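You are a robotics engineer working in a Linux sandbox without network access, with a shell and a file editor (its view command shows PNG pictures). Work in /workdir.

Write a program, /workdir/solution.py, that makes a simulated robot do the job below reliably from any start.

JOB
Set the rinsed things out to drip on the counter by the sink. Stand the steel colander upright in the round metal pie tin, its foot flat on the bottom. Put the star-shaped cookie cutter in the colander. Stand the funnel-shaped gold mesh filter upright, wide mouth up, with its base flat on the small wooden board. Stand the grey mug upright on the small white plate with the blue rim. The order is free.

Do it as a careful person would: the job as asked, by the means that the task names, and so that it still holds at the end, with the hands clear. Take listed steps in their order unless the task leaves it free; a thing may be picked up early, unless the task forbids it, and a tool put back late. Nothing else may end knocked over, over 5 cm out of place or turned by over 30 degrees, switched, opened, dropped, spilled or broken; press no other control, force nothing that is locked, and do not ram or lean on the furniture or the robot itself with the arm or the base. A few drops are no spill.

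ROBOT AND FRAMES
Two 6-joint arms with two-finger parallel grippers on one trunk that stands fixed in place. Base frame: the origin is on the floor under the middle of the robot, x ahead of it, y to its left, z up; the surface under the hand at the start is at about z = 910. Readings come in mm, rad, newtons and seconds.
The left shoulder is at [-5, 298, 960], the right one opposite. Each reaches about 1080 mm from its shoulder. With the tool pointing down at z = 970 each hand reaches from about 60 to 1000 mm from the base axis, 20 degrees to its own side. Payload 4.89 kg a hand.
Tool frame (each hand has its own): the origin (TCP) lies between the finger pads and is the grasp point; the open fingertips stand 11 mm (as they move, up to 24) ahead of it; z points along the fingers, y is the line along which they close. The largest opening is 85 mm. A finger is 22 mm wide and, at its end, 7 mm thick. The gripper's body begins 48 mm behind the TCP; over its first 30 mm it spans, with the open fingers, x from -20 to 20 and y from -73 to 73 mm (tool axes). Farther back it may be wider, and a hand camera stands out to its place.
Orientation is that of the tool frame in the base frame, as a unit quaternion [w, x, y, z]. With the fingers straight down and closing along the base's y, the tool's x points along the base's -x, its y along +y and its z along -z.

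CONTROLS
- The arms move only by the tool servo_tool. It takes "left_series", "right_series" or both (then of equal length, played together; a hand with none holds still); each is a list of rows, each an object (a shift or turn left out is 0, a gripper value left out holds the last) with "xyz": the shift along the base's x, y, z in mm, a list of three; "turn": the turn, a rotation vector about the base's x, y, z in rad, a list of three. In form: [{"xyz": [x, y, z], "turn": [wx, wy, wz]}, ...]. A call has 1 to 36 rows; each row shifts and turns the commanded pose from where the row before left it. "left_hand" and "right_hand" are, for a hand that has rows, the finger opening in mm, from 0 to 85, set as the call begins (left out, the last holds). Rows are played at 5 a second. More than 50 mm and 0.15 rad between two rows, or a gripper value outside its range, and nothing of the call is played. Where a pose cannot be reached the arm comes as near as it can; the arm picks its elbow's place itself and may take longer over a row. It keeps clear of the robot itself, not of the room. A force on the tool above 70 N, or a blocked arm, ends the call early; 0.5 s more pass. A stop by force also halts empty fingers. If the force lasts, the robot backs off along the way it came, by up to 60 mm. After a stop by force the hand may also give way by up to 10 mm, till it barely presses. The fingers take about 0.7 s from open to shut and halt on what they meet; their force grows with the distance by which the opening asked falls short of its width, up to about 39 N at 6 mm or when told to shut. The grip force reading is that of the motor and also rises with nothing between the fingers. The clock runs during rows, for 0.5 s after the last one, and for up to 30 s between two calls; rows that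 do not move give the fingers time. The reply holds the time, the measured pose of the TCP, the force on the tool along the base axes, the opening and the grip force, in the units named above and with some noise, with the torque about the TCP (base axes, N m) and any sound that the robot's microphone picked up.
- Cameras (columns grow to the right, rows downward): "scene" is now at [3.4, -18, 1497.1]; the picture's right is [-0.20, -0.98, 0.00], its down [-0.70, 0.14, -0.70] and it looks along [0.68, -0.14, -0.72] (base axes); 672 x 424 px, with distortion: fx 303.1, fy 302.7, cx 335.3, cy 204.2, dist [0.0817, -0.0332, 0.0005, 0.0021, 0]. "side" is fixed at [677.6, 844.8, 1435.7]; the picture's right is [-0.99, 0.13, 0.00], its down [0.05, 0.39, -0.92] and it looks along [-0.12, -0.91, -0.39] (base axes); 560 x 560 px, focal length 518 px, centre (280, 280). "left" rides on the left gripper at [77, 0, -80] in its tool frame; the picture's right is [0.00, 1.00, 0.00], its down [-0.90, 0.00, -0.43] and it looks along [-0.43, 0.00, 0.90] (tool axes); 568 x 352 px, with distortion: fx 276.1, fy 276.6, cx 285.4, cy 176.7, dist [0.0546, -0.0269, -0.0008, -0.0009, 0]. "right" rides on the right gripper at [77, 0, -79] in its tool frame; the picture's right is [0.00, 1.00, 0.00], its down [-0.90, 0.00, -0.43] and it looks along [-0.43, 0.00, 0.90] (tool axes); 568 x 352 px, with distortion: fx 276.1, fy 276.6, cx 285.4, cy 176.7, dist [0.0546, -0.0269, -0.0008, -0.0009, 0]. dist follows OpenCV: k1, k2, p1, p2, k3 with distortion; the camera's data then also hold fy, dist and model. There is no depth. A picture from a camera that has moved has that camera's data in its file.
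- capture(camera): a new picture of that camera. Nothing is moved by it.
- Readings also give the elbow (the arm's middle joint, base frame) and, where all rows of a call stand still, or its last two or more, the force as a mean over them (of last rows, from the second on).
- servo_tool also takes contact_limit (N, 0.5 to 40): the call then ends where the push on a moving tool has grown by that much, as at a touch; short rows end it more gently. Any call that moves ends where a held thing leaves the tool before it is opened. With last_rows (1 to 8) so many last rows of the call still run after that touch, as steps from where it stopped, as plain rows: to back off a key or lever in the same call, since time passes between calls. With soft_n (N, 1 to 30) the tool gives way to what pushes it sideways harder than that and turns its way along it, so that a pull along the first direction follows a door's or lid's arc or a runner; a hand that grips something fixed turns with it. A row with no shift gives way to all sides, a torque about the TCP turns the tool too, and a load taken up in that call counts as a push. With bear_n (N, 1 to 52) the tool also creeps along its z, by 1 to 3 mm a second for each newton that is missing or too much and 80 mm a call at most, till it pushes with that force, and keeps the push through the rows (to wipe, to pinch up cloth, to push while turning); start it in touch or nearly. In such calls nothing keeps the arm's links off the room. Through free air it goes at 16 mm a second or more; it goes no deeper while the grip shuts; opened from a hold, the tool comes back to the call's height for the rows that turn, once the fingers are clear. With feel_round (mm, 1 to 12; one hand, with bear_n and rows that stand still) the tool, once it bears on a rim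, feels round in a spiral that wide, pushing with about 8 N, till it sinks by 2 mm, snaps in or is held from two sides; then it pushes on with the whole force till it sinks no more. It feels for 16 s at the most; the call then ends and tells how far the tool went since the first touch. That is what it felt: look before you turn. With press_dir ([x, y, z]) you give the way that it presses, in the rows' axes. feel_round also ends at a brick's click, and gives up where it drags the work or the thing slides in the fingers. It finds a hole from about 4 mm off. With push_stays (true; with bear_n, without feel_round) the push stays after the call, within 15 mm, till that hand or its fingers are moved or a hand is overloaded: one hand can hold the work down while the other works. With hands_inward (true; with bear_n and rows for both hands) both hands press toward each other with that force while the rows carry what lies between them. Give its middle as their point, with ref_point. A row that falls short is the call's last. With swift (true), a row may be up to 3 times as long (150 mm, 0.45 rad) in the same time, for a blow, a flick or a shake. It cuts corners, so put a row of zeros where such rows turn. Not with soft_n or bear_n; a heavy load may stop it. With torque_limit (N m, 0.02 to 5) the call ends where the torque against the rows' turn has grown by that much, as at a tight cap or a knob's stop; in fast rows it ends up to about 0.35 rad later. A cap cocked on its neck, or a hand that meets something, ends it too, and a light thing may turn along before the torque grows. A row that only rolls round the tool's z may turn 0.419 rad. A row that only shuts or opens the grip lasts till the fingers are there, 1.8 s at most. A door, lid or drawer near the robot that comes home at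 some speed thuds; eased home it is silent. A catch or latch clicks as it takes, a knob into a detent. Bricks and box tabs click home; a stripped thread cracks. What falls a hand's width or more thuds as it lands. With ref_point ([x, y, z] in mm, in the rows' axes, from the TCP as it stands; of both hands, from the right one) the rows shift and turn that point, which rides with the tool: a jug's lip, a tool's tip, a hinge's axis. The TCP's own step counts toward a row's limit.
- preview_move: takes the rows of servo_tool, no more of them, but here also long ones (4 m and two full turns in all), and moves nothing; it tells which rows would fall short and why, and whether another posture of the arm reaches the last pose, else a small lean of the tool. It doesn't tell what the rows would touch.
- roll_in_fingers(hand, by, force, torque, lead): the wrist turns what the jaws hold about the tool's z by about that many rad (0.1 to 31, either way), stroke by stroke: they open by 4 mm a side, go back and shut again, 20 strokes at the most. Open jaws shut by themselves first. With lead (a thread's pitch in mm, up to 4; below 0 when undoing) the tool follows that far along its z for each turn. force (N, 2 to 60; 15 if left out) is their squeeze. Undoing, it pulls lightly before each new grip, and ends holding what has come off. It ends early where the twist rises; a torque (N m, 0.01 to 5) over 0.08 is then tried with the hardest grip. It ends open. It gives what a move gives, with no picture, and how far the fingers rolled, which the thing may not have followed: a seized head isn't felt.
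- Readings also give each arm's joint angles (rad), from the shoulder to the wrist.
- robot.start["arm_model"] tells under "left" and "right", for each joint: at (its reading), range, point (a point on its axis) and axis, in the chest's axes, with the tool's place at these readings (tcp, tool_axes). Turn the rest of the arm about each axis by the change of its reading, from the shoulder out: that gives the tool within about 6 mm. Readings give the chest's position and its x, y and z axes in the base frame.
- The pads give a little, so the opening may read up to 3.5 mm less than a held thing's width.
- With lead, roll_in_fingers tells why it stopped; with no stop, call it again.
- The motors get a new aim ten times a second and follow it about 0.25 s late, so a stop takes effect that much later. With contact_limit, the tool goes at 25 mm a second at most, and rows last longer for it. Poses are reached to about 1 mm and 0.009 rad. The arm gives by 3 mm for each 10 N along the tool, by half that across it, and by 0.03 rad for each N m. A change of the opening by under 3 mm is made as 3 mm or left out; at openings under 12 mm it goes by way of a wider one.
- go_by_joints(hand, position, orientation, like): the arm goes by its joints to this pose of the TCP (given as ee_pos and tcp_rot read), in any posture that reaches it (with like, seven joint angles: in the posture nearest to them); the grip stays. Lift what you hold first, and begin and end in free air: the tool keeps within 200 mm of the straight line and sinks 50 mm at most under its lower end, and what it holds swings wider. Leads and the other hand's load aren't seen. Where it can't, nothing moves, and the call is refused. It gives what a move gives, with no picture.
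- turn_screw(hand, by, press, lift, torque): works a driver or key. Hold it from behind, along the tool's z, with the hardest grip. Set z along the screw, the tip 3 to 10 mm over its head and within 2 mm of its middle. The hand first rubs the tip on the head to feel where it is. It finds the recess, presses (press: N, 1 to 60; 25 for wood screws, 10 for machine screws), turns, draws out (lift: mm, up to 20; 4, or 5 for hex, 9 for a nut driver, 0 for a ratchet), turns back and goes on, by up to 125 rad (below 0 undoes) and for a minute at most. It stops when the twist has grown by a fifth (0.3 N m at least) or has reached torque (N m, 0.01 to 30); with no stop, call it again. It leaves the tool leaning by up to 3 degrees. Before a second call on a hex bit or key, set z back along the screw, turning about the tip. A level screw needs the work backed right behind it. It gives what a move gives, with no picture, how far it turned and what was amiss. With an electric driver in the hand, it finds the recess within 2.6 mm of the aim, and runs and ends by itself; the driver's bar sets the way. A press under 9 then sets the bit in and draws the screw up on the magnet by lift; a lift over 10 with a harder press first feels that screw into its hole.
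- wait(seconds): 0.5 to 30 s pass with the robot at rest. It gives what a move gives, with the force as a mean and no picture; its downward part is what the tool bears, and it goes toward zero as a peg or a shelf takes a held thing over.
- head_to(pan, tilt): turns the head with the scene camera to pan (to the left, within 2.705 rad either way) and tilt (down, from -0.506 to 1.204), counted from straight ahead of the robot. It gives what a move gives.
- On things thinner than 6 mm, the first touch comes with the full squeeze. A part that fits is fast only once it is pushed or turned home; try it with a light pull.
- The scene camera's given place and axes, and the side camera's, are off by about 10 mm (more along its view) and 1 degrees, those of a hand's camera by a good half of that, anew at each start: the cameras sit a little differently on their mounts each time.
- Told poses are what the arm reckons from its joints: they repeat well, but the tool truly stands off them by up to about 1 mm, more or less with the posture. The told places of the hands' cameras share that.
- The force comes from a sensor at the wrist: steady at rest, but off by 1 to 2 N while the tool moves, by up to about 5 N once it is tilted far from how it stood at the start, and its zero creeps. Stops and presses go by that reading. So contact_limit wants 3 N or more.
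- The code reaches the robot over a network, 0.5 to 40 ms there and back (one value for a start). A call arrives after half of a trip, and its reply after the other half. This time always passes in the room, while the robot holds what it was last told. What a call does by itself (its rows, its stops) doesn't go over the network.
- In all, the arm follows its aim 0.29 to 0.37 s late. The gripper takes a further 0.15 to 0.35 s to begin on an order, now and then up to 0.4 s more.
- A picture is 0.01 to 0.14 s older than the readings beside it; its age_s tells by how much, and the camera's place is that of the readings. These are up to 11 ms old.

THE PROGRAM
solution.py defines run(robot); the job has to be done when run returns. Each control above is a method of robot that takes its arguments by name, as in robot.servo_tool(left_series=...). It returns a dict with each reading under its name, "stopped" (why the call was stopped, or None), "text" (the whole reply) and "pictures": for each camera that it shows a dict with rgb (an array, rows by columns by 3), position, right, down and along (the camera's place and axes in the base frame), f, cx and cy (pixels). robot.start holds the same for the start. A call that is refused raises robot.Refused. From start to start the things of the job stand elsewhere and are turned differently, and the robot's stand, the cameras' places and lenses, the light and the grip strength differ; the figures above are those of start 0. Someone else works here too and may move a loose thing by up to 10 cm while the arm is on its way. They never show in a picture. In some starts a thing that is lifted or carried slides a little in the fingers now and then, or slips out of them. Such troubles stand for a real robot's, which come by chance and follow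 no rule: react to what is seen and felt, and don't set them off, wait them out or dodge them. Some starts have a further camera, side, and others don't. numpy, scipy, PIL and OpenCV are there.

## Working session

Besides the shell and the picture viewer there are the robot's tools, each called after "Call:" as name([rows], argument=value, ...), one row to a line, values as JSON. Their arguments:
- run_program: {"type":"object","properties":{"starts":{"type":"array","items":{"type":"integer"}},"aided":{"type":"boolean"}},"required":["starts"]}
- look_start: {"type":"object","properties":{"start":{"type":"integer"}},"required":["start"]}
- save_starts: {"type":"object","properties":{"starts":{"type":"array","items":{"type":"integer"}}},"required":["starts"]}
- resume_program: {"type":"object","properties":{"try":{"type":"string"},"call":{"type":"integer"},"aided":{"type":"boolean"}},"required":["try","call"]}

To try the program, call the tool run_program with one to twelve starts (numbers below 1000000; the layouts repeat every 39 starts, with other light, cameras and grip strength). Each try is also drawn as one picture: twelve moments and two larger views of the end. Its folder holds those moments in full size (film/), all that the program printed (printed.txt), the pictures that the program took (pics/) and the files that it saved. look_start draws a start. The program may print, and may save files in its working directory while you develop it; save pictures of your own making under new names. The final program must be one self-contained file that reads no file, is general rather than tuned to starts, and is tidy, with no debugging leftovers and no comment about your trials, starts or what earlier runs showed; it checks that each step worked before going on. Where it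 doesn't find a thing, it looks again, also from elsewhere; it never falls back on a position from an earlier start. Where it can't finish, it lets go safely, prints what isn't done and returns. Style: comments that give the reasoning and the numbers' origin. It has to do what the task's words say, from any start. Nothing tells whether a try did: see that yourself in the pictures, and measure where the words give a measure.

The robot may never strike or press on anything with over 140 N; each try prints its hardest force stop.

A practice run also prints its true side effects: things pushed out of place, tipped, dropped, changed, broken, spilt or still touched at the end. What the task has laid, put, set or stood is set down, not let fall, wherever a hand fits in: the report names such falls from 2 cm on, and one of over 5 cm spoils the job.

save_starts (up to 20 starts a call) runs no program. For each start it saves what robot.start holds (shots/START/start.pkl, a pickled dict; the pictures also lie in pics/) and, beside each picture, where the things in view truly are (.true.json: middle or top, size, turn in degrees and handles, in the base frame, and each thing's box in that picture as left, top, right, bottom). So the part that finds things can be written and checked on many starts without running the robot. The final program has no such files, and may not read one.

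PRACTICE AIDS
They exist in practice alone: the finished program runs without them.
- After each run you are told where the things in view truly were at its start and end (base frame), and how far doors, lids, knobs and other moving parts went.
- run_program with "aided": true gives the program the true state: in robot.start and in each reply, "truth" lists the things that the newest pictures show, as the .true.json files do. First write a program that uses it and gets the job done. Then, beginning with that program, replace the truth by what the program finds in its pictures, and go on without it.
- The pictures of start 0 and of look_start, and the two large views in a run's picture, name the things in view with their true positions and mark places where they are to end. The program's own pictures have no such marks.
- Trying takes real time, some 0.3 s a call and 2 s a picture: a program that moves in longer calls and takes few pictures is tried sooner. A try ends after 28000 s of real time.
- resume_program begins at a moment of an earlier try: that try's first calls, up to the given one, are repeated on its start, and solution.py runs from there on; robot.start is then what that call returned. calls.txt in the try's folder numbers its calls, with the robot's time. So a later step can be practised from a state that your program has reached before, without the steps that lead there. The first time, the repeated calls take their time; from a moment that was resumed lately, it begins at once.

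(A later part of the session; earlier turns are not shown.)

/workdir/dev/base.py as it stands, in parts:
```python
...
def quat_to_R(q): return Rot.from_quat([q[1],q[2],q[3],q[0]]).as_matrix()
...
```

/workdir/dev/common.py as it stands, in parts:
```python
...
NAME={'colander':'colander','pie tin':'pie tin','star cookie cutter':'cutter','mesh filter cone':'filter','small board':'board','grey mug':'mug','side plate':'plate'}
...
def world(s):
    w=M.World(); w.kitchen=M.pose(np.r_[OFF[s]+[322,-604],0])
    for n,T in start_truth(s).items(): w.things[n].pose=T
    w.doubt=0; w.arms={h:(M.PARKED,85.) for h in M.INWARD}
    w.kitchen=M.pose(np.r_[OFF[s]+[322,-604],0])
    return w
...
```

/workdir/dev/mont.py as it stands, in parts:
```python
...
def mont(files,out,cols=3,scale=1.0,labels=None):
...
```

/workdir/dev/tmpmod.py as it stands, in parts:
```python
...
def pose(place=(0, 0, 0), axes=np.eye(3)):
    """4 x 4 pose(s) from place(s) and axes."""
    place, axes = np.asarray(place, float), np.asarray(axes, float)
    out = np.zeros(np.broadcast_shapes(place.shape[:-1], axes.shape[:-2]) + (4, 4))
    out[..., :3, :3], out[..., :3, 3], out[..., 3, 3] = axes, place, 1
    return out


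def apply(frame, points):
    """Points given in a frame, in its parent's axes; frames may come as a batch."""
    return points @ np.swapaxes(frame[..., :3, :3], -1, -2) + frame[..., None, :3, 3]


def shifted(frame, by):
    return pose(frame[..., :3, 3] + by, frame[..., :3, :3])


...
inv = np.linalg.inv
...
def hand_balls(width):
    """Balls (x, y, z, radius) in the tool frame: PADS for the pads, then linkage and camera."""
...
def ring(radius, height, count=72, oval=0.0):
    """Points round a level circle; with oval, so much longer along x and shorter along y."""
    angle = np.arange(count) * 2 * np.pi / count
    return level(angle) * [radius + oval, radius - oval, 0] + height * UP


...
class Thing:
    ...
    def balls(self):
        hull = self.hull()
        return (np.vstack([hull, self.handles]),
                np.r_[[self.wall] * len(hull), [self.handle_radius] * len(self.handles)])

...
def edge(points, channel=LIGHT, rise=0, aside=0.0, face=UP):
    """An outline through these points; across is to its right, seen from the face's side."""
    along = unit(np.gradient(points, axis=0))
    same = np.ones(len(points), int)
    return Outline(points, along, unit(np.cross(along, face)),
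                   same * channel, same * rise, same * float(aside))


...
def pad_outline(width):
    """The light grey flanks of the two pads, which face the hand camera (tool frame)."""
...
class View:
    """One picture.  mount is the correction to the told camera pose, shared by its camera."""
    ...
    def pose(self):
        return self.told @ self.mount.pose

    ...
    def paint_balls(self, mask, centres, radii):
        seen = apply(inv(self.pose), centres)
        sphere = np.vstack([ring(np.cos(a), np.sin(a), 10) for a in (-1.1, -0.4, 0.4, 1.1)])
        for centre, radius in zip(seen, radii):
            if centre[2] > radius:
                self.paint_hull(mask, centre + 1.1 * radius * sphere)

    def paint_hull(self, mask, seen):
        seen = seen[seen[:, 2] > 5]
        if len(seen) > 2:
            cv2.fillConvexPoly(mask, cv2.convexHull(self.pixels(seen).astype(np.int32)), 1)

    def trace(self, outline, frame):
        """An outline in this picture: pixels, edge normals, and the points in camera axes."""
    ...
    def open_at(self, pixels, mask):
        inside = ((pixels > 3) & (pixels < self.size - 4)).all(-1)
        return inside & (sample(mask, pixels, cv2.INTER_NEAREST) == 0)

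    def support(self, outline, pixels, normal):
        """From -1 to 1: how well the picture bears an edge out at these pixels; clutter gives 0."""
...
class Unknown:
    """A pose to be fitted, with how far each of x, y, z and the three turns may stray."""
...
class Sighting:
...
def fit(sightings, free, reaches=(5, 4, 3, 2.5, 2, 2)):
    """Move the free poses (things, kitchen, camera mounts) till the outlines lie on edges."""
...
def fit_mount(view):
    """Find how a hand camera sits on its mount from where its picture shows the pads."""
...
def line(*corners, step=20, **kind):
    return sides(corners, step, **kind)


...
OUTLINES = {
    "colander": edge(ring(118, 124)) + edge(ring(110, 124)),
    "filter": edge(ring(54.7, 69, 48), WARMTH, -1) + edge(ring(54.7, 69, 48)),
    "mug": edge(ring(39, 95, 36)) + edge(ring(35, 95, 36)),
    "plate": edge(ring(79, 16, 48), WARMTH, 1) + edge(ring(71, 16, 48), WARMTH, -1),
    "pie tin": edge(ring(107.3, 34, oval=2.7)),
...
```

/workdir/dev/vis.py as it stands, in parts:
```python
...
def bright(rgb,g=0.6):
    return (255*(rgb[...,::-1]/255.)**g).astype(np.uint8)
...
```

Call:
run_program(starts=[1,2,5,7,9,11,14,16,19,23,28], aided=true)

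```text
start 1: the program ran to its end; ended at 34 s after 19 calls; force stops 0; side effects: none; picture: runs/007_start1/film.png
truly, at the start (base frame, mm): mesh filter cone middle [856.0, -306.0, 945.0], turned 20.0 degrees; small board middle [871.0, -542.0, 916.0], turned 162.0 degrees; colander middle [523.0, -27.0, 972.0], turned -175.0 degrees; pie tin middle [514.0, -350.0, 927.0], turned 170.0 degrees; star cookie cutter middle [691.0, -344.0, 920.0], turned 168.0 degrees; grey mug middle [894.0, 218.0, 969.0], turned 110.0 degrees; side plate middle [810.0, 17.0, 918.0], turned 35.0 degrees
truly, at the end (base frame, mm): mesh filter cone middle [856.0, -306.0, 945.0], turned 20.0 degrees; small board middle [871.0, -542.0, 916.0], turned 162.0 degrees; colander middle [523.0, -27.0, 972.0], turned -175.0 degrees; pie tin middle [514.0, -350.0, 927.0], turned 170.0 degrees; star cookie cutter middle [691.0, -344.0, 920.0], turned 168.0 degrees; grey mug middle [894.0, 218.0, 969.0], turned 110.0 degrees; side plate middle [810.0, 17.0, 918.0], turned 35.0 degrees; microwave door middle [563.0, -754.0, 1051.0], turned to 0.0 degrees (shut 0.0, open 100.0); microwave plug middle [980.0, -710.0, 1075.0], turned -90.0 degrees; disposal switch middle [984.0, -183.0, 1086.0], turned to -18.0 degrees (shut -18.0, open 18.0); microwave cord middle [942.0, -775.0, 942.0]; microwave turntable middle [674.0, -877.0, 958.0], turned to 0.0 degrees (shut 0.0, open 90.0); sink light switch middle [984.0, -137.0, 1086.0], turned to -18.0 degrees (shut -18.0, open 18.0)
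truly, parts that move: dishwasher dial turns from 0 (shut) to 210 (open) degrees: -0 at the start, -0 to -0 on the way, -0 at the end; dishwasher start button slides from 0 (shut) to 2 (open) mm: -0 at the start, -0 to -0 on the way, -0 at the end; faucet spout turns from 0 (shut) to 95 (open) degrees: 0 at the start, 0 to 0 on the way, 0 at the end; cold tap turns from 0 (shut) to 80 (open) degrees: 0 at the start, 0 to 0 on the way, 0 at the end; hot tap turns from 0 (shut) to 80 (open) degrees: 0 at the start, 0 to 0 on the way, 0 at the end; sink light switch turns from -18 (shut) to 18 (open) degrees: -18 at the start, -18 to -18 on the way, -18 at the end; disposal switch turns from -18 (shut) to 18 (open) degrees: -18 at the start, -18 to -18 on the way, -18 at the end; microwave door turns from 0 (shut) to 100 (open) degrees: 0 at the start, 0 to 0 on the way, 0 at the end
kitchen [66. -6.] 1.3
[('l', 11), ('l', 22), ('l', 10), ('r', 10), ('r', 19)] 33.7 50

start 2: the program ran to its end; ended at 33 s after 18 calls; force stops 0; side effects: none; picture: runs/007_start2/film.png
truly, at the start (base frame, mm): mesh filter cone middle [873.0, -148.0, 945.0], turned -88.0 degrees; small board middle [779.0, -408.0, 916.0], turned 12.0 degrees; colander middle [488.0, 68.0, 972.0], turned -3.0 degrees; pie tin middle [505.0, -341.0, 927.0], turned 14.0 degrees; star cookie cutter middle [593.0, -545.0, 920.0], turned -148.0 degrees; grey mug middle [894.0, 222.0, 969.0], turned 110.0 degrees; side plate middle [802.0, 43.0, 918.0], turned -92.0 degrees
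truly, at the end (base frame, mm): mesh filter cone middle [873.0, -148.0, 945.0], turned -88.0 degrees; small board middle [779.0, -408.0, 916.0], turned 12.0 degrees; colander middle [488.0, 68.0, 972.0], turned -3.0 degrees; pie tin middle [505.0, -341.0, 927.0], turned 14.0 degrees; star cookie cutter middle [593.0, -545.0, 920.0], turned -148.0 degrees; grey mug middle [894.0, 222.0, 969.0], turned 110.0 degrees; side plate middle [802.0, 43.0, 918.0], turned -92.0 degrees; microwave door middle [563.0, -754.0, 1051.0], turned to 0.0 degrees (shut 0.0, open 100.0); microwave plug middle [980.0, -710.0, 1075.0], turned -90.0 degrees; disposal switch middle [984.0, -183.0, 1086.0], turned to -18.0 degrees (shut -18.0, open 18.0); microwave cord middle [942.0, -775.0, 942.0]; sink light switch middle [984.0, -137.0, 1086.0], turned to -18.0 degrees (shut -18.0, open 18.0)
truly, parts that move: dishwasher dial turns from 0 (shut) to 210 (open) degrees: -0 at the start, -0 to -0 on the way, -0 at the end; faucet spout turns from 0 (shut) to 95 (open) degrees: 0 at the start, 0 to 0 on the way, 0 at the end; cold tap turns from 0 (shut) to 80 (open) degrees: 0 at the start, 0 to 0 on the way, 0 at the end; hot tap turns from 0 (shut) to 80 (open) degrees: 0 at the start, 0 to 0 on the way, 0 at the end; sink light switch turns from -18 (shut) to 18 (open) degrees: -18 at the start, -18 to -18 on the way, -18 at the end; disposal switch turns from -18 (shut) to 18 (open) degrees: -18 at the start, -18 to -18 on the way, -18 at the end; dishwasher start button slides from 0 (shut) to 2 (open) mm: -0 at the start, -0 to -0 on the way, -0 at the end; microwave door turns from 0 (shut) to 100 (open) degrees: 0 at the start, 0 to 0 on the way, 0 at the end
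kitchen [62.  2.] 1.1
[('l', 10), ('l', 22), ('l', 10), ('r', 10), ('r', 20)] 32.8 52

start 5: the program ran to its end; ended at 44 s after 20 calls; force stops 0; side effects: none; picture: runs/007_start5/film.png
truly, at the start (base frame, mm): mesh filter cone middle [750.0, -220.0, 945.0], turned -90.0 degrees; small board middle [790.0, -460.0, 916.0], turned 97.0 degrees; colander middle [502.0, -53.0, 972.0], turned 118.0 degrees; pie tin middle [459.0, -478.0, 927.0], turned -175.0 degrees; star cookie cutter middle [862.0, -588.0, 920.0], turned 19.0 degrees; grey mug middle [894.0, 181.0, 969.0], turned 110.0 degrees; side plate middle [871.0, -53.0, 918.0], turned -178.0 degrees
truly, at the end (base frame, mm): mesh filter cone middle [750.0, -220.0, 945.0], turned -90.0 degrees; small board middle [790.0, -460.0, 916.0], turned 97.0 degrees; colander middle [502.0, -53.0, 972.0], turned 118.0 degrees; pie tin middle [459.0, -478.0, 927.0], turned -175.0 degrees; star cookie cutter middle [862.0, -588.0, 920.0], turned 19.0 degrees; grey mug middle [894.0, 181.0, 969.0], turned 110.0 degrees; side plate middle [871.0, -53.0, 918.0], turned -178.0 degrees; microwave door middle [563.0, -804.0, 1051.0], turned to 0.0 degrees (shut 0.0, open 100.0); microwave plug middle [979.0, -760.0, 1075.0], turned -90.0 degrees; microwave turntable middle [674.0, -927.0, 958.0], turned to 0.0 degrees (shut 0.0, open 90.0); microwave cord middle [942.0, -825.0, 942.0]; disposal switch middle [984.0, -233.0, 1086.0], turned to -18.0 degrees (shut -18.0, open 18.0)
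truly, parts that move: dishwasher dial turns from 0 (shut) to 210 (open) degrees: 0 at the start, 0 to 0 on the way, 0 at the end; faucet spout turns from 0 (shut) to 95 (open) degrees: 0 at the start, 0 to 0 on the way, 0 at the end; cold tap turns from 0 (shut) to 80 (open) degrees: 0 at the start, 0 to 0 on the way, 0 at the end; hot tap turns from 0 (shut) to 80 (open) degrees: 0 at the start, 0 to 0 on the way, 0 at the end; sink light switch turns from -18 (shut) to 18 (open) degrees: -18 at the start, -18 to -18 on the way, -18 at the end; disposal switch turns from -18 (shut) to 18 (open) degrees: -18 at the start, -18 to -18 on the way, -18 at the end; dishwasher start button slides from 0 (shut) to 2 (open) mm: -0 at the start, -0 to -0 on the way, -0 at the end; microwave door turns from 0 (shut) to 100 (open) degrees: 0 at the start, 0 to 0 on the way, 0 at the end
kitchen [ 47. -53.] 0.0
[('l', 11), ('l', 22), ('l', 11), ('r', 11), ('r', 20)] 43.6 61

start 7: the program ran to its end; ended at 36 s after 19 calls; force stops 0; side effects: none; picture: runs/007_start7/film.png
truly, at the start (base frame, mm): mesh filter cone middle [771.0, -570.0, 945.0], turned -80.0 degrees; small board middle [700.0, -770.0, 916.0], turned 0.0 degrees; colander middle [464.0, -466.0, 972.0], turned 171.0 degrees; pie tin middle [490.0, -770.0, 927.0], turned -90.0 degrees; star cookie cutter middle [686.0, -949.0, 920.0], turned -161.0 degrees; grey mug middle [845.0, -104.0, 969.0], turned -180.0 degrees; side plate middle [820.0, -331.0, 918.0], turned 77.0 degrees; glass cabinet left door middle [624.0, -474.0, 1677.0], turned to 0.0 degrees (shut 0.0, open 105.0); faucet spout middle [789.0, 111.0, 1135.0], turned to 0.0 degrees (shut 0.0, open 95.0)
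truly, at the end (base frame, mm): mesh filter cone middle [771.0, -570.0, 945.0], turned -80.0 degrees; small board middle [700.0, -770.0, 916.0], turned 0.0 degrees; colander middle [464.0, -466.0, 972.0], turned 171.0 degrees; pie tin middle [490.0, -770.0, 927.0], turned -90.0 degrees; star cookie cutter middle [686.0, -949.0, 920.0], turned -161.0 degrees; grey mug middle [845.0, -104.0, 969.0], turned -180.0 degrees; side plate middle [820.0, -331.0, 918.0], turned 77.0 degrees; microwave door middle [513.0, -1154.0, 1051.0], turned to 0.0 degrees (shut 0.0, open 100.0); round griddle middle [596.0, 391.0, 866.0], turned -90.0 degrees; disposal switch middle [934.0, -583.0, 1086.0], turned to -18.0 degrees (shut -18.0, open 18.0); microwave plug middle [929.0, -1110.0, 1075.0], turned -90.0 degrees; sink light switch middle [934.0, -537.0, 1086.0], turned to -18.0 degrees (shut -18.0, open 18.0)
truly, parts that move: glass cabinet left door turns from 0 (shut) to 105 (open) degrees: 0 at the start, 0 to 0 on the way, 0 at the end; faucet spout turns from 0 (shut) to 95 (open) degrees: 0 at the start, 0 to 0 on the way, 0 at the end; dishwasher start button slides from 0 (shut) to 2 (open) mm: -0 at the start, -0 to -0 on the way, -0 at the end; cold tap turns from 0 (shut) to 80 (open) degrees: 0 at the start, 0 to 0 on the way, 0 at the end; sink light switch turns from -18 (shut) to 18 (open) degrees: -18 at the start, -18 to -18 on the way, -18 at the end; disposal switch turns from -18 (shut) to 18 (open) degrees: -18 at the start, -18 to -18 on the way, -18 at the end; microwave door turns from 0 (shut) to 100 (open) degrees: 0 at the start, 0 to 0 on the way, 0 at the end; dishwasher dial turns from 0 (shut) to 210 (open) degrees: -0 at the start, -0 to -0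 on the way, -0 at the end
kitchen [  -8. -402.] -0.3
[('l', 22), ('r', 19), ('r', 10), ('r', 10), ('r', 19)] 36.5 56

start 9: the program ran to its end; ended at 36 s after 20 calls; force stops 0; side effects: none; picture: runs/007_start9/film.png
truly, at the start (base frame, mm): mesh filter cone middle [693.0, -173.0, 945.0], turned 180.0 degrees; small board middle [707.0, -368.0, 916.0], turned -8.0 degrees; colander middle [426.0, -17.0, 972.0], turned 101.0 degrees; pie tin middle [357.0, -382.0, 927.0], turned -91.0 degrees; star cookie cutter middle [617.0, -547.0, 920.0], turned -87.0 degrees; grey mug middle [791.0, 250.0, 969.0], turned 178.0 degrees; side plate middle [744.0, 13.0, 918.0], turned -31.0 degrees; glass cabinet right door middle [574.0, -421.0, 1677.0], turned to 0.0 degrees (shut 0.0, open 105.0); glass cabinet left door middle [574.0, -74.0, 1677.0], turned to 0.0 degrees (shut 0.0, open 105.0)
truly, at the end (base frame, mm): mesh filter cone middle [693.0, -173.0, 945.0], turned 180.0 degrees; small board middle [707.0, -368.0, 916.0], turned -8.0 degrees; colander middle [426.0, -17.0, 972.0], turned 101.0 degrees; pie tin middle [357.0, -382.0, 927.0], turned -91.0 degrees; star cookie cutter middle [617.0, -547.0, 920.0], turned -87.0 degrees; grey mug middle [791.0, 250.0, 969.0], turned 178.0 degrees; side plate middle [744.0, 13.0, 918.0], turned -31.0 degrees; disposal switch middle [884.0, -183.0, 1086.0], turned to -18.0 degrees (shut -18.0, open 18.0); microwave door middle [463.0, -754.0, 1051.0], turned to 0.0 degrees (shut 0.0, open 100.0); sink light switch middle [884.0, -137.0, 1086.0], turned to -18.0 degrees (shut -18.0, open 18.0); microwave plug middle [879.0, -710.0, 1075.0], turned -90.0 degrees
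truly, parts that move: glass cabinet right door turns from 0 (shut) to 105 (open) degrees: 0 at the start, 0 to 0 on the way, 0 at the end; glass cabinet left door turns from 0 (shut) to 105 (open) degrees: 0 at the start, 0 to 0 on the way, 0 at the end; dishwasher dial turns from 0 (shut) to 210 (open) degrees: -0 at the start, -0 to -0 on the way, -0 at the end; microwave door turns from 0 (shut) to 100 (open) degrees: 0 at the start, 0 to 0 on the way, 0 at the end; dishwasher start button slides from 0 (shut) to 2 (open) mm: -0 at the start, -0 to -0 on the way, -0 at the end; faucet spout turns from 0 (shut) to 95 (open) degrees: 0 at the start, 0 to 0 on the way, 0 at the end; cold tap turns from 0 (shut) to 80 (open) degrees: 0 at the start, 0 to 0 on the way, 0 at the end; sink light switch turns from -18 (shut) to 18 (open) degrees: -18 at the start, -18 to -18 on the way, -18 at the end
kitchen [-43.  -3.] 0.2
[('l', 10), ('l', 22), ('l', 11), ('r', 11), ('r', 22)] 35.6 52

start 11: the program ran to its end; ended at 36 s after 20 calls; force stops 0; side effects: none; picture: runs/007_start11/film.png
truly, at the start (base frame, mm): mesh filter cone middle [773.0, -221.0, 945.0], turned -100.0 degrees; small board middle [802.0, -411.0, 916.0], turned -92.0 degrees; colander middle [542.0, -124.0, 972.0], turned -95.0 degrees; pie tin middle [427.0, -536.0, 927.0], turned 86.0 degrees; star cookie cutter middle [775.0, -529.0, 920.0], turned -64.0 degrees; grey mug middle [844.0, 247.0, 969.0], turned 110.0 degrees; side plate middle [815.0, 33.0, 918.0], turned 13.0 degrees
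truly, at the end (base frame, mm): mesh filter cone middle [773.0, -221.0, 945.0], turned -100.0 degrees; small board middle [802.0, -411.0, 916.0], turned -92.0 degrees; colander middle [542.0, -124.0, 972.0], turned -95.0 degrees; pie tin middle [427.0, -536.0, 927.0], turned 86.0 degrees; star cookie cutter middle [775.0, -529.0, 920.0], turned -64.0 degrees; grey mug middle [844.0, 247.0, 969.0], turned 110.0 degrees; side plate middle [815.0, 33.0, 918.0], turned 13.0 degrees; microwave door middle [513.0, -754.0, 1051.0], turned to 0.0 degrees (shut 0.0, open 100.0); microwave plug middle [929.0, -710.0, 1075.0], turned -90.0 degrees; disposal switch middle [934.0, -183.0, 1086.0], turned to -18.0 degrees (shut -18.0, open 18.0); microwave cord middle [892.0, -775.0, 942.0]; microwave turntable middle [624.0, -877.0, 958.0], turned to 0.0 degrees (shut 0.0, open 90.0); sink light switch middle [934.0, -137.0, 1086.0], turned to -18.0 degrees (shut -18.0, open 18.0)
truly, parts that move: dishwasher dial turns from 0 (shut) to 210 (open) degrees: -0 at the start, -0 to -0 on the way, -0 at the end; dishwasher start button slides from 0 (shut) to 2 (open) mm: -0 at the start, -0 to -0 on the way, -0 at the end; faucet spout turns from 0 (shut) to 95 (open) degrees: 0 at the start, 0 to 0 on the way, 0 at the end; cold tap turns from 0 (shut) to 80 (open) degrees: 0 at the start, 0 to 0 on the way, 0 at the end; sink light switch turns from -18 (shut) to 18 (open) degrees: -18 at the start, -18 to -18 on the way, -18 at the end; disposal switch turns from -18 (shut) to 18 (open) degrees: -18 at the start, -18 to -18 on the way, -18 at the end; microwave door turns from 0 (shut) to 100 (open) degrees: 0 at the start, 0 to 0 on the way, 0 at the end; microwave turntable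 turns from 0 (shut) to 90 (open) degrees: 0 at the start, 0 to 0 on the way, 0 at the end
kitchen [5. 0.] 0.6
[('l', 10), ('l', 23), ('l', 11), ('r', 10), ('r', 19)] 35.8 55

start 14: the program ran to its end; ended at 46 s after 20 calls; force stops 0; side effects: none; picture: runs/007_start14/film.png
truly, at the start (base frame, mm): mesh filter cone middle [792.0, -301.0, 945.0], turned -97.0 degrees; small board middle [817.0, -566.0, 916.0], turned -78.0 degrees; colander middle [526.0, -138.0, 972.0], turned -83.0 degrees; pie tin middle [540.0, -520.0, 927.0], turned -90.0 degrees; star cookie cutter middle [440.0, -690.0, 920.0], turned -166.0 degrees; grey mug middle [898.0, 106.0, 969.0], turned 80.0 degrees; side plate middle [795.0, -102.0, 918.0], turned 71.0 degrees
truly, at the end (base frame, mm): mesh filter cone middle [792.0, -301.0, 945.0], turned -97.0 degrees; small board middle [817.0, -566.0, 916.0], turned -78.0 degrees; colander middle [526.0, -138.0, 972.0], turned -83.0 degrees; pie tin middle [540.0, -520.0, 927.0], turned -90.0 degrees; star cookie cutter middle [440.0, -690.0, 920.0], turned -166.0 degrees; grey mug middle [898.0, 106.0, 969.0], turned 80.0 degrees; side plate middle [795.0, -102.0, 918.0], turned 71.0 degrees; disposal switch middle [984.0, -333.0, 1086.0], turned to -18.0 degrees (shut -18.0, open 18.0); sink light switch middle [984.0, -287.0, 1086.0], turned to -18.0 degrees (shut -18.0, open 18.0); microwave door middle [563.0, -904.0, 1051.0], turned to 0.0 degrees (shut 0.0, open 100.0); microwave plug middle [979.0, -860.0, 1075.0], turned -90.0 degrees
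truly, parts that move: dishwasher start button slides from 0 (shut) to 2 (open) mm: -0 at the start, -0 to -0 on the way, -0 at the end; dishwasher dial turns from 0 (shut) to 210 (open) degrees: -0 at the start, -0 to -0 on the way, -0 at the end; faucet spout turns from 0 (shut) to 95 (open) degrees: 0 at the start, 0 to 0 on the way, 0 at the end; cold tap turns from 0 (shut) to 80 (open) degrees: 0 at the start, 0 to 0 on the way, 0 at the end; sink light switch turns from -18 (shut) to 18 (open) degrees: -18 at the start, -18 to -18 on the way, -18 at the end; hot tap turns from 0 (shut) to 80 (open) degrees: 0 at the start, 0 to 0 on the way, 0 at the end; disposal switch turns from -18 (shut) to 18 (open) degrees: -18 at the start, -18 to -18 on the way, -18 at the end; microwave door turns from 0 (shut) to 100 (open) degrees: 0 at the start, 0 to 0 on the way, 0 at the end
kitchen [  51. -160.] 0.3
[('l', 10), ('l', 22), ('r', 10), ('r', 10), ('r', 23)] 46.4 67

start 16: the program ran to its end; ended at 35 s after 20 calls; force stops 0; side effects: none; picture: runs/007_start16/film.png
truly, at the start (base frame, mm): mesh filter cone middle [777.0, -169.0, 945.0], turned 75.0 degrees; small board middle [759.0, -507.0, 916.0], turned 152.0 degrees; colander middle [425.0, -31.0, 972.0], turned -91.0 degrees; pie tin middle [490.0, -370.0, 927.0], turned -90.0 degrees; star cookie cutter middle [590.0, -533.0, 920.0], turned -90.0 degrees; grey mug middle [825.0, 262.0, 969.0], turned -90.0 degrees; side plate middle [752.0, 14.0, 918.0], turned -91.0 degrees
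truly, at the end (base frame, mm): mesh filter cone middle [777.0, -169.0, 945.0], turned 75.0 degrees; small board middle [759.0, -507.0, 916.0], turned 152.0 degrees; colander middle [425.0, -31.0, 972.0], turned -91.0 degrees; pie tin middle [490.0, -370.0, 927.0], turned -90.0 degrees; star cookie cutter middle [590.0, -533.0, 920.0], turned -90.0 degrees; grey mug middle [825.0, 262.0, 969.0], turned -90.0 degrees; side plate middle [752.0, 14.0, 918.0], turned -91.0 degrees; microwave door middle [513.0, -754.0, 1051.0], turned to 0.0 degrees (shut 0.0, open 100.0); microwave plug middle [929.0, -710.0, 1075.0], turned -90.0 degrees; disposal switch middle [934.0, -183.0, 1086.0], turned to -18.0 degrees (shut -18.0, open 18.0); microwave cord middle [892.0, -775.0, 942.0]; microwave turntable middle [624.0, -877.0, 958.0], turned to 0.0 degrees (shut 0.0, open 90.0); sink light switch middle [934.0, -137.0, 1086.0], turned to -18.0 degrees (shut -18.0, open 18.0)
truly, parts that move: dishwasher dial turns from 0 (shut) to 210 (open) degrees: -0 at the start, -0 to -0 on the way, -0 at the end; faucet spout turns from 0 (shut) to 95 (open) degrees: 0 at the start, 0 to 0 on the way, 0 at the end; cold tap turns from 0 (shut) to 80 (open) degrees: 0 at the start, 0 to 0 on the way, 0 at the end; dishwasher start button slides from 0 (shut) to 2 (open) mm: -0 at the start, -0 to -0 on the way, -0 at the end; hot tap turns from 0 (shut) to 80 (open) degrees: 0 at the start, 0 to 0 on the way, 0 at the end; sink light switch turns from -18 (shut) to 18 (open) degrees: -18 at the start, -18 to -18 on the way, -18 at the end; disposal switch turns from -18 (shut) to 18 (open) degrees: -18 at the start, -18 to -18 on the way, -18 at the end; microwave door turns from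 0 (shut) to 100 (open) degrees: 0 at the start, 0 to 0 on the way, 0 at the end
kitchen [12. -4.] 0.9
[('l', 10), ('l', 22), ('l', 10), ('r', 10), ('r', 19)] 35.3 51

start 19: the program ran to its end; ended at 35 s after 20 calls; force stops 0; side effects: none; picture: runs/007_start19/film.png
truly, at the start (base frame, mm): mesh filter cone middle [736.0, -141.0, 945.0], turned 2.0 degrees; small board middle [771.0, -404.0, 916.0], turned -154.0 degrees; colander middle [415.0, -11.0, 972.0], turned 110.0 degrees; pie tin middle [364.0, -352.0, 927.0], turned 64.0 degrees; star cookie cutter middle [505.0, -547.0, 920.0], turned -82.0 degrees; grey mug middle [793.0, 240.0, 969.0], turned -120.0 degrees; side plate middle [766.0, 12.0, 918.0], turned -1.0 degrees
truly, at the end (base frame, mm): mesh filter cone middle [736.0, -141.0, 945.0], turned 2.0 degrees; small board middle [771.0, -404.0, 916.0], turned -154.0 degrees; colander middle [415.0, -11.0, 972.0], turned 110.0 degrees; pie tin middle [364.0, -352.0, 927.0], turned 64.0 degrees; star cookie cutter middle [505.0, -547.0, 920.0], turned -82.0 degrees; grey mug middle [793.0, 240.0, 969.0], turned -120.0 degrees; side plate middle [766.0, 12.0, 918.0], turned -1.0 degrees; disposal switch middle [884.0, -183.0, 1086.0], turned to -18.0 degrees (shut -18.0, open 18.0); microwave door middle [463.0, -754.0, 1051.0], turned to 0.0 degrees (shut 0.0, open 100.0); sink light switch middle [884.0, -137.0, 1086.0], turned to -18.0 degrees (shut -18.0, open 18.0); microwave plug middle [879.0, -710.0, 1075.0], turned -90.0 degrees
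truly, parts that move: dishwasher dial turns from 0 (shut) to 210 (open) degrees: -0 at the start, -0 to -0 on the way, -0 at the end; microwave door turns from 0 (shut) to 100 (open) degrees: 0 at the start, 0 to 0 on the way, 0 at the end; cold tap turns from 0 (shut) to 80 (open) degrees: 0 at the start, 0 to 0 on the way, 0 at the end; faucet spout turns from 0 (shut) to 95 (open) degrees: 0 at the start, 0 to 0 on the way, 0 at the end; dishwasher start button slides from 0 (shut) to 2 (open) mm: -0 at the start, -0 to -0 on the way, -0 at the end; hot tap turns from 0 (shut) to 80 (open) degrees: 0 at the start, 0 to 0 on the way, 0 at the end; sink light switch turns from -18 (shut) to 18 (open) degrees: -18 at the start, -18 to -18 on the way, -18 at the end; disposal switch turns from -18 (shut) to 18 (open) degrees: -18 at the start, -18 to -18 on the way, -18 at the end
kitchen [-44.  -4.] 0.4
[('l', 11), ('l', 22), ('l', 10), ('r', 11), ('r', 22)] 35.2 51

start 23: the program ran to its end; ended at 42 s after 18 calls; force stops 0; side effects: none; picture: runs/007_start23/film.png
truly, at the start (base frame, mm): mesh filter cone middle [791.0, -309.0, 945.0], turned 134.0 degrees; small board middle [774.0, -547.0, 916.0], turned -90.0 degrees; colander middle [427.0, -70.0, 972.0], turned -102.0 degrees; pie tin middle [482.0, -382.0, 927.0], turned 83.0 degrees; star cookie cutter middle [478.0, -592.0, 920.0], turned -142.0 degrees; grey mug middle [857.0, 207.0, 969.0], turned 110.0 degrees; side plate middle [832.0, -32.0, 918.0], turned -118.0 degrees; microwave door middle [513.0, -804.0, 1051.0], turned to 0.0 degrees (shut 0.0, open 100.0)
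truly, at the end (base frame, mm): mesh filter cone middle [791.0, -309.0, 945.0], turned 134.0 degrees; small board middle [774.0, -547.0, 916.0], turned -90.0 degrees; colander middle [427.0, -70.0, 972.0], turned -102.0 degrees; pie tin middle [482.0, -382.0, 927.0], turned 83.0 degrees; star cookie cutter middle [478.0, -592.0, 920.0], turned -142.0 degrees; grey mug middle [857.0, 207.0, 969.0], turned 110.0 degrees; side plate middle [832.0, -32.0, 918.0], turned -118.0 degrees; microwave door middle [513.0, -804.0, 1051.0], turned to 0.0 degrees (shut 0.0, open 100.0); microwave plug middle [929.0, -760.0, 1075.0], turned -90.0 degrees; disposal switch middle [934.0, -233.0, 1086.0], turned to -18.0 degrees (shut -18.0, open 18.0); microwave cord middle [892.0, -825.0, 942.0]; sink light switch middle [934.0, -187.0, 1086.0], turned to -18.0 degrees (shut -18.0, open 18.0)
truly, parts that move: microwave door turns from 0 (shut) to 100 (open) degrees: 0 at the start, 0 to 0 on the way, 0 at the end; dishwasher dial turns from 0 (shut) to 210 (open) degrees: -0 at the start, -0 to -0 on the way, -0 at the end; cold tap turns from 0 (shut) to 80 (open) degrees: 0 at the start, 0 to 0 on the way, 0 at the end; faucet spout turns from 0 (shut) to 95 (open) degrees: 0 at the start, 0 to 0 on the way, 0 at the end; dishwasher start button slides from 0 (shut) to 2 (open) mm: -0 at the start, -0 to -0 on the way, -0 at the end; hot tap turns from 0 (shut) to 80 (open) degrees: 0 at the start, 0 to 0 on the way, 0 at the end; sink light switch turns from -18 (shut) to 18 (open) degrees: -18 at the start, -18 to -18 on the way, -18 at the end; disposal switch turns from -18 (shut) to 18 (open) degrees: -18 at the start, -18 to -18 on the way, -18 at the end
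kitchen [ 12. -51.] -0.2
[('l', 10), ('l', 22), ('l', 10), ('r', 10), ('r', 20)] 41.9 62

start 28: the program ran to its end; ended at 27 s after 17 calls; force stops 0; side effects: none; picture: runs/007_start28/film.png
truly, at the start (base frame, mm): mesh filter cone middle [850.0, -620.0, 945.0], turned -90.0 degrees; small board middle [885.0, -830.0, 916.0], turned 23.0 degrees; colander middle [617.0, -520.0, 972.0], turned -8.0 degrees; pie tin middle [624.0, -789.0, 927.0], turned 7.0 degrees; star cookie cutter middle [692.0, -996.0, 920.0], turned 170.0 degrees; grey mug middle [990.0, -159.0, 969.0], turned 106.0 degrees; side plate middle [967.0, -396.0, 918.0], turned -33.0 degrees
truly, at the end (base frame, mm): mesh filter cone middle [850.0, -620.0, 945.0], turned -90.0 degrees; small board middle [885.0, -830.0, 916.0], turned 23.0 degrees; colander middle [617.0, -520.0, 972.0], turned -8.0 degrees; pie tin middle [624.0, -789.0, 927.0], turned 7.0 degrees; star cookie cutter middle [692.0, -996.0, 920.0], turned 170.0 degrees; grey mug middle [990.0, -159.0, 969.0], turned 106.0 degrees; side plate middle [967.0, -396.0, 918.0], turned -33.0 degrees; microwave door middle [663.0, -1204.0, 1051.0], turned to 0.0 degrees (shut 0.0, open 100.0); disposal switch middle [1084.0, -633.0, 1086.0], turned to -18.0 degrees (shut -18.0, open 18.0); microwave plug middle [1079.0, -1160.0, 1075.0], turned -90.0 degrees; sink light switch middle [1084.0, -587.0, 1086.0], turned to -18.0 degrees (shut -18.0, open 18.0); microwave cord middle [1042.0, -1225.0, 942.0]
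truly, parts that move: sink light switch turns from -18 (shut) to 18 (open) degrees: -18 at the start, -18 to -18 on the way, -18 at the end; disposal switch turns from -18 (shut) to 18 (open) degrees: -18 at the start, -18 to -18 on the way, -18 at the end; cold tap turns from 0 (shut) to 80 (open) degrees: 0 at the start, 0 to 0 on the way, 0 at the end; faucet spout turns from 0 (shut) to 95 (open) degrees: 0 at the start, 0 to 0 on the way, 0 at the end; dishwasher start button slides from 0 (shut) to 2 (open) mm: -0 at the start, -0 to -0 on the way, -0 at the end; microwave door turns from 0 (shut) to 100 (open) degrees: 0 at the start, 0 to 0 on the way, 0 at the end; dishwasher dial turns from 0 (shut) to 210 (open) degrees: 0 at the start, 0 to 0 on the way, 0 at the end
kitchen [ 164. -461.] 0.9
[('r', 22), ('r', 23), ('r', 11), ('r', 11), ('r', 19)] 26.6 40
```

```bash
cd /workdir; cat >> dev/common.py <<'EOF'
def load_rec(d):
    S,L=pickle.load(open(f'/workdir/runs/{d}/rec.pkl','rb')); s=int(d.split('start')[1])
    cur=dict(pickle.load(open(f'/workdir/shots/{s%39}/start.pkl','rb'))) if s<40 else {}
    k=0
    for i,(n,a,o) in enumerate(L):
        if 'left_ee_pos' in o: cur=o
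        while k<len(S) and S[k]['call']==i+1:
            p=S[k]; k+=1; p['state']=p.get('state',cur); p['truth']={NAME[t['name']]:t for t in (p['reply'].get('truth') or []) if t['name'] in NAME}
            if p['cam'] in M.INWARD: h=p['cam']; p['tool']=M.pose(p['state'][h+'_ee_pos'],quat_to_R(p['state'][h+'_tcp_rot'])); p['width']=min(p['state'][h+'_width'],85.)
    return S,L
SURV=sorted([os.path.basename(d) for d in glob.glob('/workdir/runs/00[67]_*')],key=lambda d:int(d.split('start')[1]))
EOF
cat > dev/t_dbg.py <<'EOF'
from common import *
ims=[]
for d in ['007_start5','007_start14','007_start23']:
    S,L=load_rec(d); ims+=[bright(p['rgb'],.7) for p in S[3:]]+[bright(S[1]['rgb'],.7)]
    for p in S:
        if 'tool' in p: print(p['cam'][0],(M.inv(p['tool'])@np.r_[p['position'],1])[:3],end=' ')
    print()
mont(ims[:12],'dev/m1.png',3,1)
EOF
python dev/t_dbg.py
```

```text
l [ 77.4  -0.5 -81.4] r [ 76.4  -0.4 -80. ] l [ 77.2   0.2 -81. ] l [ 77.2   0.4 -80.9] l [ 76.7   0.4 -81.2] r [ 76.9   0.5 -79.8] r [ 77.1   0.7 -79.9] 
l [ 76.5  -0.1 -80.7] r [ 77.    0.5 -79.7] l [ 78.   -0.5 -80.8] l [ 77.8   0.1 -80.4] r [ 77.5  -0.3 -79.5] r [ 76.4   0.1 -80. ] r [ 76.6  -0.3 -80. ] 
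l [ 77.2   0.6 -81.2] r [ 77.1  -0.1 -80. ] l [ 77.2  -0.2 -81.7] l [ 77.3   0.3 -81.3] l [ 76.8  -0.3 -81.8] r [ 76.6   0.3 -79.7] r [ 76.5   0.2 -80.2] 
```

View /workdir/dev/m1.png

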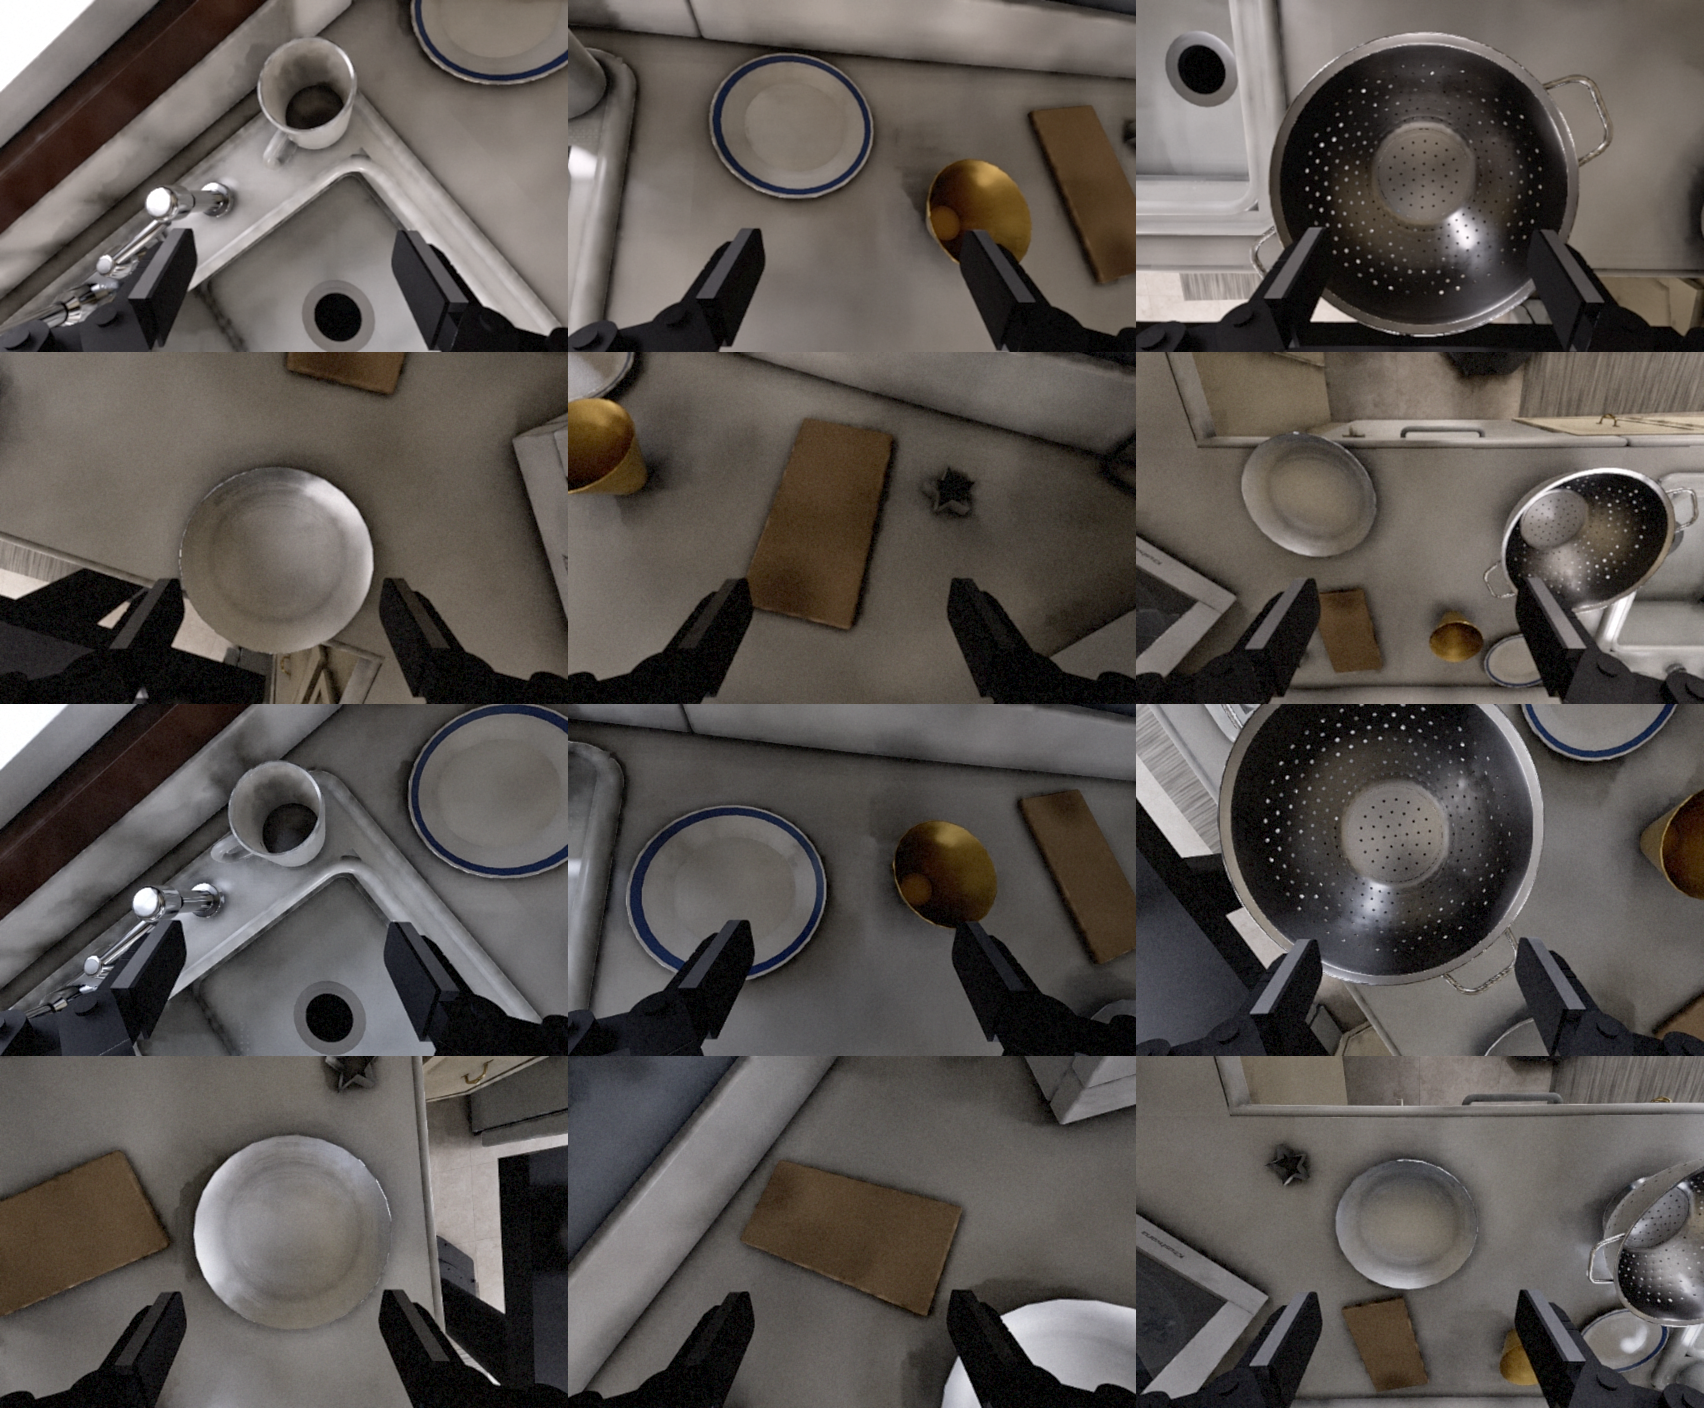

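```bash
cd /workdir; cat > dev/cal.py <<'EOF'
from common import *
def block(v):
    v.blocked[:]=0
    b=M.hand_balls(v.width); b=b[b[:,0]<40]; v.paint_balls(v.blocked,M.apply(v.tool,b[:,:3]),b[:,3]); v.blocked=cv2.dilate(v.blocked,np.ones((9,9)))
def occl(v,w,name):
    m=v.blocked.copy()
    for n in ('colander','mug','filter'):
        if n!=name and not(name=='colander'): t=w.things[n]; v.paint_hull(m,M.apply(M.inv(v.pose)@t.pose,t.balls()[0]*[1.04,1.04,1]))
    return m
def calibrated(d,refit=False):
    S,L=load_rec(d); s=int(d.split('start')[1]); w=world(s)
    mounts={h:M.Unknown(np.eye(4),(3,3,7,.011,.011,.011)) for h in M.INWARD}
    V=[]
    for p in S:
        if 'tool' in p: v=M.View(p,mounts[p['cam']],p['tool'],p['width']); v.rgb=p['rgb']; v.hand=p['cam']; V.append(v)
    f=f'/workdir/dev/cache/c{d}.pkl'
    if os.path.exists(f):
        for h,T in pickle.load(open(f,'rb')).items(): mounts[h].pose=T
    else:
        for v in V[:2]: M.fit_mount(v)
        refit=True
    for v in V: block(v)
    if refit:
        sg=[M.Sighting(v,M.Unknown(v.tool),M.pad_outline(v.width),0*v.blocked) for v in V[:2]] if refit!='nopads' else []
        for n,t in w.things.items():
            if n!='cutter': sg+=[M.Sighting(v,M.Unknown(t.pose),M.OUTLINES[n],occl(v,w,n)) for v in V]
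        M.fit(sg,list(mounts.values()),(8,6,5,4,3,2.5,2,2))
        pickle.dump({h:m.pose for h,m in mounts.items()},open(f,'wb'))
        for v in V: block(v)
    return w,V
EOF
cat > dev/t_heat.py <<'EOF'
from cal import *
D=[calibrated(d,True) for d in SURV]
R={'colander':((100,126),(112,136)),'pie tin':((95,118),(22,46)),'filter':((45,64),(57,81)),'mug':((28,46),(83,107)),'plate':((62,88),(2,26))}
ims=[]
for n,(rr,zz) in R.items():
    rs=np.arange(*rr,.5); zs=np.arange(*zz,1.)
    H=np.zeros((4,len(zs),len(rs))); N=np.zeros((len(zs),len(rs)))
    ov={'pie tin':2.7,'filter':1.2}.get(n,0)
    for w,V in D:
        for v in V:
            m=occl(v,w,n)
            for j,r in enumerate(rs):
                o=M.edge(M.ring(r,0,48,ov)); T=M.shifted(w.things[n].pose,zs[:,None]*M.UP)
                px,nm,_=v.trace(o,T); ok=v.open_at(px,m)
                if not ok.any(): continue
                N[:,j]+=ok.sum(-1)
                for k,(c,ri) in enumerate([(0,0),(0,1),(1,0),(1,1)]):
                    o.channel[:]=c;o.rise[:]=ri; H[k,:,j]+=(v.support(o,px,nm)*ok).sum(-1)
    H/=N
    for k in range(4):
        A=H[k]; im=cv2.applyColorMap(np.clip(128+A*140,0,255).astype(np.uint8),cv2.COLORMAP_JET)[::-1]; im=cv2.resize(im,None,fx=6,fy=8,interpolation=cv2.INTER_NEAREST)
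        for r in range(rr[0]+(-rr[0])%5,rr[1],5): cv2.putText(im,str(r),(int((r-rr[0])*12-4),im.shape[0]-3),0,.3,(0,0,0)); cv2.line(im,(int((r-rr[0])*12+3),0),(int((r-rr[0])*12+3),180),(90,90,90))
        for z in range(zz[0]+(-zz[0])%5,zz[1],5): cv2.putText(im,str(z),(0,int((zz[1]-z-.5)*8+3)),0,.3,(0,0,0))
        ims.append(im); i,j=np.unravel_index(A.argmax(),A.shape); i2,j2=np.unravel_index(A.argmin(),A.shape)
        print(n,['L any','L up','W any','W up'][k],'max %.2f r%.1f z%.0f'%(A.max(),rs[j],zs[i]),'min %.2f r%.1f z%.0f'%(A.min(),rs[j2],zs[i2]))
mont(ims,'dev/m1.png',4,1)
EOF
time python dev/t_heat.py
```

```text
colander L any max 0.87 r112.5 z119 min 0.01 r101.0 z113
colander L up max 0.87 r112.5 z119 min -0.03 r123.5 z122
colander W any max 0.40 r119.0 z124 min 0.00 r125.5 z125
colander W up max 0.34 r111.5 z120 min -0.28 r118.5 z124
pie tin L any max 0.58 r111.0 z30 min 0.08 r95.0 z42
pie tin L up max 0.29 r117.5 z32 min -0.46 r109.5 z30
pie tin W any max 0.30 r110.0 z32 min 0.03 r95.0 z38
pie tin W up max 0.22 r112.0 z32 min -0.07 r98.0 z26
filter L any max 0.69 r54.5 z69 min 0.01 r45.0 z66
filter L up max 0.48 r53.0 z68 min -0.11 r45.0 z80
filter W any max 0.77 r56.0 z68 min 0.06 r45.0 z63
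filter W up max 0.00 r45.0 z59 min -0.78 r56.5 z66
mug L any max 0.67 r37.0 z97 min 0.01 r45.0 z95
mug L up max 0.55 r35.0 z94 min -0.44 r41.0 z91
mug W any max 0.39 r35.0 z94 min -0.00 r45.5 z104
mug W up max 0.17 r40.0 z95 min -0.40 r35.0 z94
plate L any max 0.83 r77.5 z12 min 0.03 r66.5 z10
plate L up max 0.54 r84.0 z15 min -0.81 r77.0 z13
plate W any max 0.84 r84.0 z16 min 0.02 r64.0 z9
plate W up max 0.82 r85.0 z15 min -0.81 r77.0 z13
real	0m32.262s
user	0m29.879s
sys	0m2.475s
```

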